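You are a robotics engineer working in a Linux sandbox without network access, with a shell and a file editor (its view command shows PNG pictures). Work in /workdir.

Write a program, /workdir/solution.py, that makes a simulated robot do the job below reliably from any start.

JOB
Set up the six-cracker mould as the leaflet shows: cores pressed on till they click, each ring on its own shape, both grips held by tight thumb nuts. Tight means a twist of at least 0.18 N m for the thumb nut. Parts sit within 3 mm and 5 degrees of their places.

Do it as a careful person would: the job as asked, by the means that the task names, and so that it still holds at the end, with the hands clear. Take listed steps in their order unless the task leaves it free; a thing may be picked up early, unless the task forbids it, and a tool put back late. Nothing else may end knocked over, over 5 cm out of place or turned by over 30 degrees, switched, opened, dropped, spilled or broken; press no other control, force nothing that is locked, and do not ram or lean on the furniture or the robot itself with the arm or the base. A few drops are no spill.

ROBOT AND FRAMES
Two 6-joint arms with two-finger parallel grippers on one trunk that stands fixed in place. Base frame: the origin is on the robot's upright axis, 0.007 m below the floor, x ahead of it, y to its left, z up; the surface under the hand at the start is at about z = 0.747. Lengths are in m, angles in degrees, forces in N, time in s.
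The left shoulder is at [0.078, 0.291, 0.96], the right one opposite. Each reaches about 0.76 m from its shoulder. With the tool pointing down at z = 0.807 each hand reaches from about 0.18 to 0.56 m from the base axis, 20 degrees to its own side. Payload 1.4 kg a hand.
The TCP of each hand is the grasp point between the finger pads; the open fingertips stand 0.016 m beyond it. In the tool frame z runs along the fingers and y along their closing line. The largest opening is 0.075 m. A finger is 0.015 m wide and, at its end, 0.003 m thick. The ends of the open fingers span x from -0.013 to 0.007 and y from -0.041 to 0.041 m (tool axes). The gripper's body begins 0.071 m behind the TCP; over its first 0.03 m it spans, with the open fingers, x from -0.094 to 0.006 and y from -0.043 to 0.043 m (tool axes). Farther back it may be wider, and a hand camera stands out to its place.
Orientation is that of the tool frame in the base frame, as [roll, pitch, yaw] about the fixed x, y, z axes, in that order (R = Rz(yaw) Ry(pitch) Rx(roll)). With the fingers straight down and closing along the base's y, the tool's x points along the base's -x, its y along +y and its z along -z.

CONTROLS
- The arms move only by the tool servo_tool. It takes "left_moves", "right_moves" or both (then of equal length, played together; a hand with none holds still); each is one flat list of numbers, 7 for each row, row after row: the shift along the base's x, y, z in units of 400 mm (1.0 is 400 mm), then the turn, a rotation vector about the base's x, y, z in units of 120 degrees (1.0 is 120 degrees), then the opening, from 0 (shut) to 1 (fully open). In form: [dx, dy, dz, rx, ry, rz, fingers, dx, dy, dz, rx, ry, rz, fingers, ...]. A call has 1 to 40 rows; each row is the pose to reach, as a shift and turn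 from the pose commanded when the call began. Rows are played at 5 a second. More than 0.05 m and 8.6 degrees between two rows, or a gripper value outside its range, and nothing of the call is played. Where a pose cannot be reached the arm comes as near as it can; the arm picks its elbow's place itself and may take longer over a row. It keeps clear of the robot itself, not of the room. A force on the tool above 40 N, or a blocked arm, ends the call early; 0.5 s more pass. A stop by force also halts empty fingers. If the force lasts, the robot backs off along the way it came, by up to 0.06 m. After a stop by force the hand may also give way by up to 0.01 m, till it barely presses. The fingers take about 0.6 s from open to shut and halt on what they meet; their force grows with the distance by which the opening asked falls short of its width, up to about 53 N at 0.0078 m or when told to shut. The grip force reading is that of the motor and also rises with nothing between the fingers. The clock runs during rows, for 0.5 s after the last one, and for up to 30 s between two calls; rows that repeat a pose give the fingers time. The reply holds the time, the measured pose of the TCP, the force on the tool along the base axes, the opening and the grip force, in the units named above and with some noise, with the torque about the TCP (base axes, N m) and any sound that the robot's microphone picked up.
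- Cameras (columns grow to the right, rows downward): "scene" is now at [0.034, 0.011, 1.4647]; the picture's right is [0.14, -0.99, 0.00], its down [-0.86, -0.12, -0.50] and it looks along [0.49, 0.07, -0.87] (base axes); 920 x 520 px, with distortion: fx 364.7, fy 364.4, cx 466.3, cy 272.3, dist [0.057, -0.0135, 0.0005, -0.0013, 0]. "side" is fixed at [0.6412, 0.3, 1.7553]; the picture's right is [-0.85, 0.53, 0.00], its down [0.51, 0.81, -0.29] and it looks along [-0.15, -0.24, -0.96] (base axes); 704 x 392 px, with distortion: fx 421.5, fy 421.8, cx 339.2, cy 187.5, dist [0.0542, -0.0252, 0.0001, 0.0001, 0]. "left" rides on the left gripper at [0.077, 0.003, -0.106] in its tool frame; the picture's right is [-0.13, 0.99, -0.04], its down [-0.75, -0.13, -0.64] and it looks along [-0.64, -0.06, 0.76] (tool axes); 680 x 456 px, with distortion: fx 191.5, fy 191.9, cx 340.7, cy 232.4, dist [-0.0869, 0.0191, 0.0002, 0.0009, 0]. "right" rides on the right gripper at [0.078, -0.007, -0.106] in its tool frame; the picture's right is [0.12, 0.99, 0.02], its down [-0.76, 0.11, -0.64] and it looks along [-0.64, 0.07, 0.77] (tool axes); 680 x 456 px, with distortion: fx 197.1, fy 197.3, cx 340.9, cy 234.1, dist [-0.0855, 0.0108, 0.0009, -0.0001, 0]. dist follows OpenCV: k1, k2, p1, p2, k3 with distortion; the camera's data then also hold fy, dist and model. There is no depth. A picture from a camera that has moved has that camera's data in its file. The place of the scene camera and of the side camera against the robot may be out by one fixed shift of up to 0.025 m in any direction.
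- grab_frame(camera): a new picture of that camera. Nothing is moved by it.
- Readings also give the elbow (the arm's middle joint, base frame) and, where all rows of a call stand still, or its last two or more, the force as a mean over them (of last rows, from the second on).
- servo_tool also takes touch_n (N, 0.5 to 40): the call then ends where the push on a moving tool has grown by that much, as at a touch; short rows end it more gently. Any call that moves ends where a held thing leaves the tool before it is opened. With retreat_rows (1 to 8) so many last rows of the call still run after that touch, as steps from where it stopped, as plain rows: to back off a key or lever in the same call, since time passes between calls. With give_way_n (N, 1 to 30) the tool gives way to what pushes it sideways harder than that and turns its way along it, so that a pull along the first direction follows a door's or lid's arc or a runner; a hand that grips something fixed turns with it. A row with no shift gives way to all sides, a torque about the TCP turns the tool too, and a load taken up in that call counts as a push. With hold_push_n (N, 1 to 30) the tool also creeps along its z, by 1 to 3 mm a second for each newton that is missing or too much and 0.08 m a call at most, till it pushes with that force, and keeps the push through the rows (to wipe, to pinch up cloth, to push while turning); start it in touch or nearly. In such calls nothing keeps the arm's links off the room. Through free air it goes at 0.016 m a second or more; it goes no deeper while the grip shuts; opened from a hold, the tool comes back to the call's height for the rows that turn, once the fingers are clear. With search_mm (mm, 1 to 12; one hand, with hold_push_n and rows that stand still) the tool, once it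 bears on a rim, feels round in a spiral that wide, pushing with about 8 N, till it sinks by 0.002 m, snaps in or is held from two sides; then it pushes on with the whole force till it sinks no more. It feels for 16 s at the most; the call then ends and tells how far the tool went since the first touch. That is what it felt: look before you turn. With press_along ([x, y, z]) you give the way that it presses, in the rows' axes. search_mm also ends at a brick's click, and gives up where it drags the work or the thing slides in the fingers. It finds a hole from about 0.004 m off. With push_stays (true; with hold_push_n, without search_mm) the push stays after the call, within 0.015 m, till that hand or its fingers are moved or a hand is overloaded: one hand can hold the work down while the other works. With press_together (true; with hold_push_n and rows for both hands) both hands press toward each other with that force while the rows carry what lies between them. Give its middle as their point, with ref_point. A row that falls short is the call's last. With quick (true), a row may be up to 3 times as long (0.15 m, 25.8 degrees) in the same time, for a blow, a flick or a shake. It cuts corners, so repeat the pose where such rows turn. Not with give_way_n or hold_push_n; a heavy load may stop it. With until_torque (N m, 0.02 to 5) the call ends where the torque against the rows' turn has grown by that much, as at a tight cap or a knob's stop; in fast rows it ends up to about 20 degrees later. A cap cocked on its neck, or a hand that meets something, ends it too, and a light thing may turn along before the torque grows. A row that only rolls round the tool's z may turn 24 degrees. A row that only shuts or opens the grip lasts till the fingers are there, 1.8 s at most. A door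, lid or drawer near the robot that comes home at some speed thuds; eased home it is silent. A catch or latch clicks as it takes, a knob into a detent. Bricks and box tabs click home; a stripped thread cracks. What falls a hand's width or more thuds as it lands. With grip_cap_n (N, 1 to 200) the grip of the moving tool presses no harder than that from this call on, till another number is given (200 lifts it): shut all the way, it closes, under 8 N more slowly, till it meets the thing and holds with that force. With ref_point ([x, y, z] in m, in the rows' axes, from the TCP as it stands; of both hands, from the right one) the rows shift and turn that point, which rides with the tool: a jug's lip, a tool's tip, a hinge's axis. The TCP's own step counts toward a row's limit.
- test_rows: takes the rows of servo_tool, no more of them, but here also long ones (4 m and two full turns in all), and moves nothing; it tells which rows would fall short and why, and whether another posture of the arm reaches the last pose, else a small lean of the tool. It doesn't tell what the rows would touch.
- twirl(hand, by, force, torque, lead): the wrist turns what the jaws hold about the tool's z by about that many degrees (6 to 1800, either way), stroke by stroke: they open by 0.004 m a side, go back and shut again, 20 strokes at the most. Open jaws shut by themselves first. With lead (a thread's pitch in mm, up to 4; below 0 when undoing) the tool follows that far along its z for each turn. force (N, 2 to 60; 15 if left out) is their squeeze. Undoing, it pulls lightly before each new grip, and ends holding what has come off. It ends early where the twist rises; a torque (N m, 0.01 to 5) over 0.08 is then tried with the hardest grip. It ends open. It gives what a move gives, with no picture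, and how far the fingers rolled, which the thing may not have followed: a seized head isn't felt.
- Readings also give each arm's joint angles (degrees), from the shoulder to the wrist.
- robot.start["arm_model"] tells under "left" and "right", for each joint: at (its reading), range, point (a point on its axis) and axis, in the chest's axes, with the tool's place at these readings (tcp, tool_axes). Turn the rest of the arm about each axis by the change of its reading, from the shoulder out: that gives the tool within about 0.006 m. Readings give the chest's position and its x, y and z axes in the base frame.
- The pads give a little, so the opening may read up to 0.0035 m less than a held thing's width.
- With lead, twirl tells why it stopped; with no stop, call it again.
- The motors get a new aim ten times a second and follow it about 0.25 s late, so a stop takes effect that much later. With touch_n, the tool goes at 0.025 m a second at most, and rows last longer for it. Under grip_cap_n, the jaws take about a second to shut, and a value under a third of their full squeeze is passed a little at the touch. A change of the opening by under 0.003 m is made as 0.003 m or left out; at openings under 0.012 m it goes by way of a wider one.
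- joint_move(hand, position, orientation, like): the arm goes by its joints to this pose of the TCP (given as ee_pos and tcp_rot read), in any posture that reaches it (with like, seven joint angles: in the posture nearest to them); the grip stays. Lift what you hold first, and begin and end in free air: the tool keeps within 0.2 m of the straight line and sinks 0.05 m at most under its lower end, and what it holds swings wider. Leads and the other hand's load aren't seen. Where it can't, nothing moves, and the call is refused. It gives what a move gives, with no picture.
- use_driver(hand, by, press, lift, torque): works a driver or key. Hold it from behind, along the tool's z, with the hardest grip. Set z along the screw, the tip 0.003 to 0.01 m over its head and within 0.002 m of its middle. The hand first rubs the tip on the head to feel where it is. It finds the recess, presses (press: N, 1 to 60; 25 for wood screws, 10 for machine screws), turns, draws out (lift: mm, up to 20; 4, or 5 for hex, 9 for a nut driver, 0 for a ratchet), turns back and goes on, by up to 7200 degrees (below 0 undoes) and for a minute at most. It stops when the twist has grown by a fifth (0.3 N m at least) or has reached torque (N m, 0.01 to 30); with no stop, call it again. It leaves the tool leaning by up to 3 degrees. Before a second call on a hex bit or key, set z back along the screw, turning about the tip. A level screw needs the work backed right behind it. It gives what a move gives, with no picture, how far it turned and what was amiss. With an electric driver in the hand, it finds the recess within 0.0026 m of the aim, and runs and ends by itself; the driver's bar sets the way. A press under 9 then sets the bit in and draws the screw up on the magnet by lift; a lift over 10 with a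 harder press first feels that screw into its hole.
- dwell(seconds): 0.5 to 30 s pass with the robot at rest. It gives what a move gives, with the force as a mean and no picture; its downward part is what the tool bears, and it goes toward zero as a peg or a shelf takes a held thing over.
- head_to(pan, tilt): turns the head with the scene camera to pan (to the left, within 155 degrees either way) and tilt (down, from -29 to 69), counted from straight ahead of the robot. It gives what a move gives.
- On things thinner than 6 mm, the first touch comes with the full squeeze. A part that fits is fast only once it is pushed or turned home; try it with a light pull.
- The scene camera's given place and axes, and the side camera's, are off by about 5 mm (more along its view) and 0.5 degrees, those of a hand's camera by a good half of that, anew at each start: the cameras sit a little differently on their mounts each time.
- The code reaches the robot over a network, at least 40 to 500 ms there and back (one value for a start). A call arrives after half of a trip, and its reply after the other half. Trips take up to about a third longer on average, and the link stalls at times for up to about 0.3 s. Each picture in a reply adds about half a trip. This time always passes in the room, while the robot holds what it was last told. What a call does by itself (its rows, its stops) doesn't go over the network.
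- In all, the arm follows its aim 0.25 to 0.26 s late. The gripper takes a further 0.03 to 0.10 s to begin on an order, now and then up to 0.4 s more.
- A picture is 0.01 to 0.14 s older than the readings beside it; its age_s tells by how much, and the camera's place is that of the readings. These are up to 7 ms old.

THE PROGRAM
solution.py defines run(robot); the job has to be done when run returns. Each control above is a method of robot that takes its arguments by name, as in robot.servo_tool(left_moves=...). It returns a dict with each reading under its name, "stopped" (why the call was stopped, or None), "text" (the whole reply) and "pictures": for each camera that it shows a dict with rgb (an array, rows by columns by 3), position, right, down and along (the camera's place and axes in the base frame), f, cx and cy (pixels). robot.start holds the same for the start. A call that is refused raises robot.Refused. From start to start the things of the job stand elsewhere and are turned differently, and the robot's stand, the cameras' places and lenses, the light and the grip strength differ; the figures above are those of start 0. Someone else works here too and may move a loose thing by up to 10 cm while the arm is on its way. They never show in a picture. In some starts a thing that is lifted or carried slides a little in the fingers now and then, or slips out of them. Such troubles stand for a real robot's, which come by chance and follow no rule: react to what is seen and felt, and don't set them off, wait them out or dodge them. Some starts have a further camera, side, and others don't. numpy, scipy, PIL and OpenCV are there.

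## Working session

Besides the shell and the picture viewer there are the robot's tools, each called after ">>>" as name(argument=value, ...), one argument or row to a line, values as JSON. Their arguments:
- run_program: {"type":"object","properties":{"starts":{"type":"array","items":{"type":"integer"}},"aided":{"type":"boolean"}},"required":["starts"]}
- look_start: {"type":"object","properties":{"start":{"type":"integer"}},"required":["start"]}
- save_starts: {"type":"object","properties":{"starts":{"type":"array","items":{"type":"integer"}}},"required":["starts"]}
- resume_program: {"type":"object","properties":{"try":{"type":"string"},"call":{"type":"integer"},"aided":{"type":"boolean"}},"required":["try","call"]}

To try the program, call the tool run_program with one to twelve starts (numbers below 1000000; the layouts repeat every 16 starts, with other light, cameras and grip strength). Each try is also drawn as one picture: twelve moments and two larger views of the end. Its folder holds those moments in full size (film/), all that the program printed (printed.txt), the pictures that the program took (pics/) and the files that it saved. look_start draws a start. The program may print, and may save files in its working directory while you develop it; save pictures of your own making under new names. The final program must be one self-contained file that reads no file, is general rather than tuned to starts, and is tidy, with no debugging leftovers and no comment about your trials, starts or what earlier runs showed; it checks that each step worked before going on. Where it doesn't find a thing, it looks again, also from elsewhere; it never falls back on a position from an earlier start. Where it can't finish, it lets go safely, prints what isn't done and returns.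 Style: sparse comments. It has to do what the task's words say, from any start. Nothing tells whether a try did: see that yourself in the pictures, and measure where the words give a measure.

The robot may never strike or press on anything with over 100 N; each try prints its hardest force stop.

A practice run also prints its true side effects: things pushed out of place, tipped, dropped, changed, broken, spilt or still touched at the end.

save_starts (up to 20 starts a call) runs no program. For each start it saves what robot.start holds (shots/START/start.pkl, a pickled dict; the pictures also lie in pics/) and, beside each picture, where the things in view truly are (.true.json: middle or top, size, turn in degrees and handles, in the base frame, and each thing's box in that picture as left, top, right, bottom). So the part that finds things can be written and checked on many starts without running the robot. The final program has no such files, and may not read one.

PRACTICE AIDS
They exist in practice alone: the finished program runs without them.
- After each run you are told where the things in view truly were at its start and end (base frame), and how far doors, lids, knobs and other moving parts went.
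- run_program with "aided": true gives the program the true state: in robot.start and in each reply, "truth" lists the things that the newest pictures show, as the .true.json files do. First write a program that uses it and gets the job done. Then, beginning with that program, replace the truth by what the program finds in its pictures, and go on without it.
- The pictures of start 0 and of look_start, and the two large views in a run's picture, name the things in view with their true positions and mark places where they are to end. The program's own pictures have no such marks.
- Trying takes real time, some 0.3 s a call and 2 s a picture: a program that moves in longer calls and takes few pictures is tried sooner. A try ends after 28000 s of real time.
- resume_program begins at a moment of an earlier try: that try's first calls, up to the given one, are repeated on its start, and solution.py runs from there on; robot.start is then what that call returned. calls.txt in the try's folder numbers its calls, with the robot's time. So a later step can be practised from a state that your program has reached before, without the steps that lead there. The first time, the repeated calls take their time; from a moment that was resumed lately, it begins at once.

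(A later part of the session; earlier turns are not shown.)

```bash
cd /workdir && ls -la dev dev/src && wc -l dev/src/*
```

```text
dev:
total 14636
drwxr-xr-x 7 agent agent    4096 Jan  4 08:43 .
drwxr-xr-x 7 agent agent    4096 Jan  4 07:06 ..
drwxr-xr-x 2 agent agent    4096 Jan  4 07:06 __pycache__
-rw-r--r-- 1 agent agent     391 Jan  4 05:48 build.py
-rw-r--r-- 1 agent agent  257674 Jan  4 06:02 c1.pkl
-rw-r--r-- 1 agent agent 1345663 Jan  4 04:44 c1.png
-rw-r--r-- 1 agent agent    1723 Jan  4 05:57 c1.py
-rw-r--r-- 1 agent agent  869839 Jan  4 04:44 c2.png
-rw-r--r-- 1 agent agent    3297 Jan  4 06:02 c2.py
-rw-r--r-- 1 agent agent 1319586 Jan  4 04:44 c3.png
-rw-r--r-- 1 agent agent     295 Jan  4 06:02 c3.py
-rw-r--r-- 1 agent agent    2164 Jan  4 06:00 c4.py
-rw-r--r-- 1 agent agent     663 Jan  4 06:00 c5.py
-rw-r--r-- 1 agent agent    7829 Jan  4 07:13 c6.pkl
-rw-r--r-- 1 agent agent    1853 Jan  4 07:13 c6.py
-rw-r--r-- 1 agent agent   13461 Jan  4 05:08 cal0.pkl
-rw-r--r-- 1 agent agent    4358 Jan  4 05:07 cal0.py
-rw-r--r-- 1 agent agent    1609 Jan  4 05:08 cal1.py
-rw-r--r-- 1 agent agent    1932 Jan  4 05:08 cal2.py
-rw-r--r-- 1 agent agent     988 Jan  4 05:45 col0.py
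-rw-r--r-- 1 agent agent    1964 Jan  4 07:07 common.py
-rw-r--r-- 1 agent agent     226 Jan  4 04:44 crop.py
-rw-r--r-- 1 agent agent    2094 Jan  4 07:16 data.py
drwxr-xr-x 2 agent agent    4096 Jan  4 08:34 ds
-rw-r--r-- 1 agent agent     326 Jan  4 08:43 ed.py
drwxr-xr-x 2 agent agent    4096 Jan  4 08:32 exp
-rw-r--r-- 1 agent agent     502 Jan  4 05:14 fing0.py
-rw-r--r-- 1 agent agent    2305 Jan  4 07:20 hooks.py
-rw-r--r-- 1 agent agent     391 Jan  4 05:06 j1.py
-rw-r--r-- 1 agent agent    1975 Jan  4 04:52 kin.py
-rw-r--r-- 1 agent agent     790 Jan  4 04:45 kin0.py
-rw-r--r-- 1 agent agent     609 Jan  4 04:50 list.py
-rw-r--r-- 1 agent agent 2902704 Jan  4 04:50 m0.png
-rw-r--r-- 1 agent agent 3338842 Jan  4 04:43 m1.png
-rw-r--r-- 1 agent agent     341 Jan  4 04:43 mont.py
-rw-r--r-- 1 agent agent     549 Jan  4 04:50 o1.py
-rw-r--r-- 1 agent agent    1497 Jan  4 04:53 o2.py
-rw-r--r-- 1 agent agent     856 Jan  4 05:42 o3.py
-rw-r--r-- 1 agent agent    1120 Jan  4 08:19 o4.py
-rw-r--r-- 1 agent agent   48297 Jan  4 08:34 prog.py
-rw-r--r-- 1 agent agent    1736 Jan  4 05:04 rob.py
-rw-r--r-- 1 agent agent     193 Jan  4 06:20 s0.py
-rw-r--r-- 1 agent agent     259 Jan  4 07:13 s1.py
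-rw-r--r-- 1 agent agent    1368 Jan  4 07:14 s2.py
-rw-r--r-- 1 agent agent     622 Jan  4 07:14 s3.py
-rw-r--r-- 1 agent agent    1130 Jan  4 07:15 s4.py
-rw-r--r-- 1 agent agent     940 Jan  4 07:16 s5.py
-rw-r--r-- 1 agent agent    1421 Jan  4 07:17 s6.py
-rw-r--r-- 1 agent agent    1381 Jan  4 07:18 s7.py
drwxr-xr-x 2 agent agent    4096 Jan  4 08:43 src
drwxr-xr-x 2 agent agent    4096 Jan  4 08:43 src_v1
-rw-r--r-- 1 agent agent     347 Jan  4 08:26 st.py
-rw-r--r-- 1 agent agent 2273992 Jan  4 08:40 t.png
-rw-r--r-- 1 agent agent 2391716 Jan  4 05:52 t1.png
-rw-r--r-- 1 agent agent     803 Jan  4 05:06 tile.py
-rw-r--r-- 1 agent agent     446 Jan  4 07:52 tr.py
-rw-r--r-- 1 agent agent     639 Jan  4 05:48 v0.py
-rw-r--r-- 1 agent agent    2537 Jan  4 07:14 viz.py

dev/src:
total 84
drwxr-xr-x 2 agent agent  4096 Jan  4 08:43 .
drwxr-xr-x 7 agent agent  4096 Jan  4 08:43 ..
-rw-r--r-- 1 agent agent  4684 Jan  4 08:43 a_geometry.py
-rw-r--r-- 1 agent agent 15839 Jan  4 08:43 b_vision.py
-rw-r--r-- 1 agent agent  5431 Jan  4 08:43 c_parts.py
-rw-r--r-- 1 agent agent  9108 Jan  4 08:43 d_arm.py
-rw-r--r-- 1 agent agent  3929 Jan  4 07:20 e_calib.py
-rw-r--r-- 1 agent agent 12015 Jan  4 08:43 f_bench.py
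-rw-r--r-- 1 agent agent  8320 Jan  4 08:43 g_plan.py
-rw-r--r-- 1 agent agent  3706 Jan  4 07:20 h_job.py
  158 dev/src/a_geometry.py
  320 dev/src/b_vision.py
  113 dev/src/c_parts.py
  200 dev/src/d_arm.py
   78 dev/src/e_calib.py
  212 dev/src/f_bench.py
  153 dev/src/g_plan.py
   74 dev/src/h_job.py
 1308 total
```

```bash
cd /workdir && cat dev/src/a_geometry.py dev/src/b_vision.py
```

```text
"""Sets up the six-cracker mould: cores, rings, grips and thumb nuts, in the leaflet's order."""
import functools
import itertools
from collections import namedtuple

import cv2
import numpy as np
from scipy.ndimage import gaussian_filter1d
from scipy.optimize import least_squares
from scipy.spatial import ConvexHull
from scipy.spatial.transform import Rotation

rad, deg, norm = np.radians, np.degrees, np.linalg.norm
UP = np.array([0.0, 0.0, 1.0])


class Trouble(Exception):
    """A step did not work; it may be tried again."""


# ---------------------------------------------------------------- poses

def rot_x(a):
    c, s = np.cos(a), np.sin(a)
    return np.array([[1, 0, 0], [0, c, -s], [0, s, c]])


def rot_y(a):
    c, s = np.cos(a), np.sin(a)
    return np.array([[c, 0, s], [0, 1, 0], [-s, 0, c]])


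def rot_z(a):
    c, s = np.cos(a), np.sin(a)
    return np.array([[c, -s, 0], [s, c, 0], [0, 0, 1]])


def rot(vector):
    return cv2.Rodrigues(np.array(vector, float))[0]


def rotvec(R):
    return Rotation.from_matrix(R).as_rotvec()


def pose(p=(0, 0, 0), R=np.eye(3)):
    T = np.zeros(np.broadcast_shapes(np.shape(p)[:-1], R.shape[:-2]) + (4, 4))
    T[..., :3, :3], T[..., :3, 3], T[..., 3, 3] = R, p, 1
    return T


def inv(T):
    return pose(-T[:3, :3].T @ T[:3, 3], T[:3, :3].T)


def apply(T, X):
    return np.asarray(X, float) @ T[:3, :3].T + T[:3, 3]


def shifted(T, d):
    return pose(T[..., :3, 3] + d, T[..., :3, :3])


def turned(T, vector, about):
    R = rot(vector)
    return pose(about + R @ (T[:3, 3] - about), R @ T[:3, :3])


def blend(A, B, t):
    return pose(A[:3, 3] + t * (B[:3, 3] - A[:3, 3]), rot(t * rotvec(B[:3, :3] @ A[:3, :3].T)) @ A[:3, :3])


def wrap(a, period=2 * np.pi):
    return (a + period / 2) % period - period / 2


def heading(a):
    return np.array([np.cos(a), np.sin(a), 0.0])


def angle_of(v):
    return np.arctan2(v[1], v[0])


def yaw_of(T):
    return angle_of(T[:, 0])


def tilt_of(T):
    return np.arccos(np.clip(T[2, 2], -1, 1))


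PINCH = np.array([0.001, 0, 0.008])


def hand_pose(point, azimuth, lean, roll=0.0):
    """The hand that pinches at a point: fingers leaning towards the azimuth, camera behind them. Takes arrays."""
    angles = np.stack(np.broadcast_arrays(azimuth, np.pi - lean, roll), -1)
    R = Rotation.from_euler("ZYZ", angles.reshape(-1, 3)).as_matrix().reshape(angles.shape + (3,))
    return pose(point - R @ PINCH, R)


def azimuth_of(T):
    return angle_of(T[:, 1]) - np.pi / 2


# ---------------------------------------------------------------- arm kinematics

JOINT_MIN = rad([-120, -45, 24, -87, -87, -117])
JOINT_MAX = rad([120, 115, 160, 87, 87, 117])
UPPER_ARM, FOREARM, WRIST = 0.264, np.array([-0.06, 0, 0.245]), 0.074
TOOL = np.array([0.044, 0, 0.1663])


def arm_root(side):
    return np.array([0.06, -0.3 * side, 0.96])


def chain(side, q):
    """Tool pose, and the axis and a point of each joint."""
    R = rot_z(side * q[0])
    points = [arm_root(side)]
    axes = [side * UP, R[:, 1], R[:, 1], R[:, 1]]
    for link, angle in (([0.02, 0, 0], q[1]), ([0, 0, UPPER_ARM], q[2]), (FOREARM, q[3])):
        points.append(points[-1] + R @ link)
        R = R @ rot_y(angle)
    points += [points[-1] + WRIST * R[:, 2]] * 2
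    axes.append(side * R[:, 0])
    R = R @ rot_x(side * q[4])
    axes.append(side * R[:, 2])
    R = R @ rot_z(side * q[5])
    return pose(points[-1] + R @ TOOL, R), np.array(axes), np.array(points)


def forward(side, q):
    return chain(side, q)[0]


def jacobian(side, q, point):
    _, axes, points = chain(side, q)
    return np.hstack([np.cross(axes, point - points), axes]).T


def inverse(side, T):
    """Elbow-up joint angles for one or many tool poses; NaN where a pose is too far."""
    x, y, z = np.moveaxis(T[..., :3, 3] - T[..., :3, :3] @ TOOL - arm_root(side), -1, 0)
    base = np.arctan2(y, x)
    c, s = np.cos(base)[..., None], np.sin(base)[..., None]
    ahead, across = c * T[..., 0, :3] + s * T[..., 1, :3], c * T[..., 1, :3] - s * T[..., 0, :3]
    pitch = np.arctan2(ahead[..., 2], T[..., 2, 2]) % (2 * np.pi)
    r, z = np.hypot(x, y) - 0.02 - WRIST * np.sin(pitch), z - WRIST * np.cos(pitch)
    fore = norm(FOREARM)
    c = (r * r + z * z - UPPER_ARM ** 2 - fore ** 2) / (2 * UPPER_ARM * fore)
    bend = np.arccos(np.where(abs(c) <= 1, c, np.nan))
    shoulder = np.arctan2(r, z) - np.arctan2(fore * np.sin(bend), UPPER_ARM + fore * c)
    elbow = bend + np.arctan2(-FOREARM[0], FOREARM[2])
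    return np.stack([side * base, shoulder, elbow, pitch - shoulder - elbow, -side * np.arcsin(np.clip(across[..., 2], -1, 1)),
                     side * np.arctan2(across[..., 0], across[..., 1])], -1)


# ---------------------------------------------------------------- shapes

class Prism:
    """Upright prism over a convex outline, hollow if it has a wall."""

    def __init__(self, colour, sides, width, low, high, wall=0.0, length=None, centre=(0, 0), turn=0.0):
        self.colour, self.low, self.high, self.wall = colour, low, high, wall
        angles = turn + 2 * np.pi * np.arange(sides) / sides
        self.normals = np.c_[np.cos(angles), np.sin(angles), np.zeros(sides)]
        half = np.full(sides, width / 2)
        half[1::2] = (length or width) / 2
        self.offsets = half + self.normals[:, :2] @ centre
        self.centre = np.array([*centre, (low + high) / 2])
        self.walls = [(1, self.offsets, self.corners(self.offsets))]
        if wall:
            self.walls.append((-1, self.offsets - wall, self.corners(self.offsets - wall)))
        rim = self.walls[0][2]
        self.points = np.vstack([rim + low * UP, rim + high * UP])
        self.radius = norm(self.points - self.centre, axis=1).max()

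    def corners(self, offsets):
        a, b = np.roll(self.normals, 1, 0), self.normals
        da, db = np.roll(offsets, 1), offsets
        det = a[:, 0] * b[:, 1] - a[:, 1] * b[:, 0]
        return np.c_[(da * b[:, 1] - db * a[:, 1]) / det, (db * a[:, 0] - da * b[:, 0]) / det, 0 * det]

    def silhouette(self, eye, step):
        """Points along the outline seen from eye, and the outward direction across the line of sight."""
        starts, ends, outs = [], [], []
        for sign, offsets, corners in self.walls:
            n = sign * self.normals
            facing = n @ eye > sign * offsets
            following = np.roll(corners, -1, 0)
            for z, cap, seen in ((self.high, UP, eye[2] > self.high), (self.low, -UP, eye[2] < self.low)):
                edge = facing != seen
                starts.append(corners[edge] + z * UP)
                ends.append(following[edge] + z * UP)
                outs.append(n[edge] + cap)
            edge = (facing != np.roll(facing, 1)) & (sign > 0) & (self.high > self.low)
            starts.append(corners[edge] + self.low * UP)
            ends.append(corners[edge] + self.high * UP)
            outs.append((n + np.roll(n, 1, 0))[edge])
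        starts, runs, outs = np.vstack(starts), np.vstack(ends) - np.vstack(starts), np.vstack(outs)
        lengths = norm(np.cross(runs, starts - eye), axis=1) / norm(starts - eye, axis=1) + 1e-9
        total = np.cumsum(lengths)
        s = np.arange(step / 2, total[-1], step)
        i = np.searchsorted(total, s)
        X = starts[i] + runs[i] * (1 - (total[i] - s) / lengths[i])[:, None]
        out = np.cross(runs[i], X - eye)
        return X, out * (np.sign((out * outs[i]).sum(1)) / norm(out, axis=1))[:, None]

    def hit(self, eye, X):
        """Where the rays from eye through X first meet the prism: 1 at X, infinite for a miss."""
        def span(normals, offsets):
            rate = (X - eye) @ normals.T + 1e-15
            t = (offsets - normals @ eye) / rate
            return np.where(rate < 0, t, -np.inf).max(1), np.where(rate > 0, t, np.inf).min(1)

        first, last = span(np.vstack([self.normals, UP, -UP]), np.r_[self.offsets, self.high, -self.low])
        if self.wall:
            enter, leave = span(self.normals, self.offsets - self.wall)
            first = np.where((enter < first) & (first < leave), leave, first)
        return np.where((first <= last) & (first > 0), first, np.inf)

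    def distance(self, X):
        side = (X @ self.normals.T - self.offsets).max(-1)
        if self.wall:
            side = np.maximum(side, -self.wall - side)
        cap = np.maximum(X[..., 2] - self.high, self.low - X[..., 2])
        return np.where((side > 0) & (cap > 0), np.hypot(side, cap), np.maximum(side, cap))


# ---------------------------------------------------------------- pictures

# Each colour is a stretch in (red against green, yellow against blue), as logarithms.
COLOURS = {
    "white": [(0.0, 0.0), (0.02, 0.06)],
    "board": [(0.22, 0.45), (0.28, 0.62)],
    "table": [(-0.30, -0.25), (-0.35, -0.60)],
    "green": [(-0.35, 0.25), (-0.55, 0.65)],
    "pink": [(0.45, -0.05), (1.00, -0.10)],
    "yellow": [(0.12, 1.00), (0.30, 1.50)],
    "brown": [(0.62, 0.45), (0.85, 0.75)],
}
GROUNDS = ("white", "board", "table")
CHROMA_STEP, CHROMA_BINS = 0.025, 160
GAMMA = 1.3


def chroma(rgb, white):
    L = np.log(rgb / white + 8)
    return np.stack([L[..., 0] - L[..., 1], (L[..., 0] + L[..., 1]) / 2 - L[..., 2]], -1)


class Palette:
    """What the colours of the job look like to one camera."""

    def __init__(self):
        self.white = np.ones(3, np.float32)
        self.colours = {name: np.array(ends) for name, ends in COLOURS.items()}
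        self.update()

    def update(self):
        axis = (np.arange(CHROMA_BINS) - CHROMA_BINS / 2 + 0.5) * CHROMA_STEP
        grid = np.stack(np.meshgrid(axis, axis, indexing="ij"), -1)
        far = {}
        for name, shades in self.colours.items():
            for a, b in zip(shades, shades[1:]):
                t = np.clip((grid - a) @ (b - a) / ((b - a) @ (b - a) + 1e-9), 0, 1)
                far[name] = np.minimum(far.get(name, np.inf), norm((grid - a - t[..., None] * (b - a)) * [1.4, 1], axis=-1))
        self.tables = {}
        for name, own in far.items():
            other = np.min([d * (1 if n in GROUNDS else 2) for n, d in far.items() if n != name], 0)
            self.tables[name] = np.clip(0.5 + 1.2 * (other - own) / (other + own + 1e-6), 0, 1).astype(np.float32).ravel()


class View:
    """A picture and the pose of its camera. Pixels that the robot itself hides are blind."""

    def __init__(self, picture, T, palette):
        self.rgb = np.asarray(picture["rgb"], np.float32)
        self.T, self.palette = T, palette
        self.focal = np.array([picture["f"], picture.get("fy", picture["f"])])
        self.middle = np.array([picture["cx"], picture["cy"]])
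        self.dist = np.array(picture.get("dist", np.zeros(5)), float)
        self.blind = np.zeros(self.rgb.shape[:2], np.float32)
        self.maps, self.bins = {}, None

    @property
    def eye(self):
        return self.T[:3, 3]

    def project(self, X):
        c = (X - self.eye) @ self.T[:3, :3]
        depth = np.maximum(c[..., 2], 1e-4)
        x, y = c[..., 0] / depth, c[..., 1] / depth
        k1, k2, p1, p2, k3 = self.dist
        r = np.minimum(x * x + y * y, 6.0)
        g = 1 + r * (k1 + r * (k2 + r * k3))
        u = np.stack([x * g + 2 * p1 * x * y + p2 * (r + 2 * x * x), y * g + 2 * p2 * x * y + p1 * (r + 2 * y * y)], -1)
        return np.where((r < 6)[..., None], u, 9 * u / norm(u + 1e-9, axis=-1, keepdims=True)) * self.focal + self.middle

    def on_level(self, pixels, z):
        """The points at height z that these pixels show."""
        u = (np.array(pixels, float).reshape(-1, 1, 2) - self.middle) / self.focal
        rays = np.c_[cv2.undistortPoints(u, np.eye(3), self.dist)[:, 0], np.ones(len(u))] @ self.T[:3, :3].T
        return self.eye + rays * ((z - self.eye[2]) / np.minimum(rays[:, 2], -0.02))[:, None]

    def pixel_size(self, point):
        return norm(point - self.eye) / self.focal[0]

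    def sample(self, image, pixels, outside=0.0):
        grid = pixels.astype(np.float32).reshape(-1, pixels.shape[-2], 2)
        if not grid.size:
            return np.zeros(pixels.shape[:-1] + image.shape[2:], np.float32)
        values = cv2.remap(image, grid, None, cv2.INTER_LINEAR, borderValue=outside)
        return values.reshape(pixels.shape[:-1] + image.shape[2:])

    def sees(self, pixels):
        return self.sample(self.blind, pixels, 1.0) < 0.01

    def likeness(self, colour):
        """For each pixel, from 0 to 1, how much it has that colour."""
        if self.bins is None:
            cell = np.clip(chroma(self.rgb, self.palette.white) / CHROMA_STEP + CHROMA_BINS / 2, 0, CHROMA_BINS - 1)
            self.bins = cell[..., 0].astype(int) * CHROMA_BINS + cell[..., 1].astype(int)
        if colour not in self.maps:
            self.maps[colour] = self.palette.tables[colour][self.bins]
            if colour == "white":
                self.maps[colour] *= np.clip(self.rgb[..., 1] / 30 - 1, 0, 1)
        return self.maps[colour]

    def repaint(self):
        self.maps, self.bins = {}, None

    def mask(self, X, margin):
        """The pixels that a convex body ahead of the camera covers."""
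        hull = cv2.convexHull(self.project(X).round().astype(np.int32))
        image = cv2.fillConvexPoly(np.zeros(self.blind.shape, np.uint8), hull, 1)
        return cv2.polylines(image, [hull], True, 1, 2 * margin) > 0

    def cover(self, X, margin):
        """The same for a body that may reach behind the camera."""
        between = np.linspace(X[:, None], X[None], 9).reshape(-1, 3)
        local = (between - self.eye) @ self.T[:3, :3]
        ahead = between[2.3 * local[:, 2] > norm(local[:, :2], axis=1)]
        return self.mask(ahead, margin) if len(ahead) >= 3 else np.zeros(self.blind.shape, bool)

    def hide(self, X, margin):
        self.blind[self.cover(X, margin)] = 1

    def blobs(self, colour, least):
        count, _, stats, centres = cv2.connectedComponentsWithStats(
            ((self.likeness(colour) > 0.5) & (self.blind == 0)).astype(np.uint8))
        keep = [i for i in range(1, count) if stats[i, cv2.CC_STAT_AREA] >= least]
        return centres[keep], stats[keep, cv2.CC_STAT_AREA]


# ---------------------------------------------------------------- fitting shapes to pictures

def outline(view, shape, T, others=(), gap=2.5):
    """The visible outline of a shape at pose T: points and directions in its own frame, and colours."""
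    eye = apply(inv(T), view.eye)
    parts = []
    for prism in shape:
        size = view.pixel_size(apply(T, prism.centre))
        X, out = prism.silhouette(eye, max(gap * size, min(prism.radius / 12, 0.006)))
        if prism.wall:
            keep = np.isinf(prism.hit(eye, X + 1.5 * size * out))
            X, out = X[keep], out[keep]
        parts.append((X, out * size, np.full(len(X), prism.colour, object)))
    X, out, colours = (np.concatenate(p) for p in zip(*parts))
    world = apply(T, X - out)
    sight = world - view.eye
    keep = np.ones(len(X), bool)
    for other, place in others:
        local, local_eye = apply(inv(place), world), apply(inv(place), view.eye)
        for prism in other:
            near = norm(np.cross(apply(place, prism.centre) - view.eye, sight), axis=1) < prism.radius * norm(sight, axis=1)
            if near.any():
                keep[near] &= prism.hit(local_eye, local[near]) > 1
    return X[keep], out[keep], colours[keep]


def contrast(view, edge, T, shifts=np.zeros((1, 3)), depth=1.5):
    """How well an outline parts its colour from the rest, for each shift; and the share that is in view."""
    X, out, colours = edge
    total, seen = np.zeros(len(shifts)), np.zeros(len(shifts))
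    for colour in set(colours):
        own = colours == colour
        inner, outer = (view.project(apply(T, X[own] + s * depth * out[own]) + shifts[:, None]) for s in (-1, 1))
        visible = view.sees(inner) & view.sees(outer)
        like = view.likeness(colour)
        total += ((view.sample(like, inner) - view.sample(like, outer)) * visible).sum(1)
        seen += visible.sum(1)
    return total / np.maximum(seen, 0.5 * len(X) + 1), seen / (len(X) + 1e-9)


def search(view, shape, poses, radius, others=()):
    """The best of these poses, each shifted level by up to radius."""
    size = view.pixel_size(poses[0][:3, 3])
    step = max(1.5 * size, radius / 10)
    axis = np.arange(-np.ceil(radius / step), np.ceil(radius / step) + 1) * step
    shifts = np.array([(x, y, 0) for x in axis for y in axis if np.hypot(x, y) <= radius + step / 2])
    found = []
    for T in poses:
        scores = contrast(view, outline(view, shape, T, others, 4), T, shifts, max(1.5, 0.8 * step / size))[0]
        found.append((scores.max(), shifted(T, shifts[scores.argmax()])))
    return sorted(found, key=lambda f: -f[0])


def find_edges(view, edge, T, reach):
    """Looks for the true edge across each point of an outline, up to reach pixels away."""
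    X, out, colours = edge
    at = view.project(apply(T, X))
    along = view.project(apply(T, X + 0.1 * np.cross(out, (X - apply(inv(T), view.eye))) / norm(T[:3, 3] - view.eye))) - at
    across = np.c_[along[:, 1], -along[:, 0]] / (norm(along, axis=1, keepdims=True) + 1e-12)
    across *= np.sign(((view.project(apply(T, X + out)) - at) * across).sum(1))[:, None]
    steps = np.arange(-reach - 5, reach + 5.1, 0.5)
    lines = at[:, None] + steps[:, None] * across[:, None]
    like = np.zeros(lines.shape[:2])
    for colour in set(colours):
        like[colours == colour] = view.sample(view.likeness(colour), lines[colours == colour])
    sums = np.cumsum(like, 1)
    middle = np.arange(10, len(steps) - 10)
    drop = (sums[:, middle - 1] - sums[:, middle - 6] - sums[:, middle + 5] + sums[:, middle]) / 5
    best = (drop * (1 - 0.3 * (steps[middle] / reach) ** 2)).argmax(1)
    rows = np.arange(len(X))
    near = middle[best][:, None] + np.arange(-10, 11)
    window = lines[rows[:, None], near]
    rgb = view.sample(view.rgb, window) ** GAMMA * 255 ** (1 - GAMMA)

    # The edge is placed by the part of the inner colour that shading of the outer one cannot produce.
    inner, outer = rgb[:, 4:7].mean(1), rgb[:, -6:-2].mean(1) + 1
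    shade = outer / norm(outer, axis=1, keepdims=True)
    brighter = ((inner - outer) * shade).sum(1, keepdims=True) * shade
    hue = inner - outer - brighter
    signal = hue + brighter / (1 + (norm(hue, axis=1, keepdims=True) / 6) ** 4)
    slope = -gaussian_filter1d(np.einsum("nsc,nc->ns", rgb, signal), 1.6, order=1, mode="nearest")
    peak = slope[:, 6:-6].argmax(1) + 6
    before, top, after = (slope[rows, peak + i] for i in (-1, 0, 1))
    where = steps[near[rows, peak]] + 0.25 * (after - before) / np.maximum(2 * top - before - after, 1e-6)
    good = (drop[rows, best] > 0.35) & view.sees(window[:, 6:-6]).all(1) & (top >= np.maximum(before, after))
    return X[good], (at + where[:, None] * across)[good], across[good]


def twisted(T, d):
    return pose(T[:3, 3] + d[:3], rot(d[3:]) @ T[:3, :3])


def difference(A, B):
    return np.r_[A[:3, 3] - B[:3, 3], rotvec(A[:3, :3] @ B[:3, :3].T)]


class Fit:
    """Pose of a shape fitted to the edges in some views, held near a prior by sigma (shift, then turn)."""

    def __init__(self, views, shape, T, sigma, others=(), reaches=(5, 3, 2), prior=None):
        prior, stiffness = T if prior is None else prior, np.diag(1 / np.array(sigma, float) ** 2)
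        for reach in reaches:
            edges = [outline(view, shape, T, others) for view in views]
            marks = [find_edges(view, edge, T, reach) for view, edge in zip(views, edges)]

            def misses(P):
                return np.concatenate([((v.project(apply(P, X)) - at) * n).sum(1) for v, (X, at, n) in zip(views, marks)])

            for _ in range(3):
                miss = misses(T)
                J = np.stack([misses(twisted(T, 1e-5 * d)) - miss for d in np.eye(6)], 1) / 1e-5
                weight = 1 / (1 + (miss / (0.25 * reach)) ** 2) / (0.5 * reach) ** 2
                self.information = J.T @ (J * weight[:, None])
                T = twisted(T, -np.linalg.solve(self.information + stiffness,
                                                J.T @ (weight * miss) + stiffness @ difference(T, prior)))
        self.T = T
        self.count = int((abs(miss) < 0.8).sum())
        self.share = self.count / (sum(len(edge[0]) for edge in edges) + 1e-9)
        self.score, self.seen = np.mean([contrast(v, edge, T) for v, edge in zip(views, edges)], 0)[:, 0]
        self.merit = (self.score + self.share / max(self.seen, 0.5)) / 2
```

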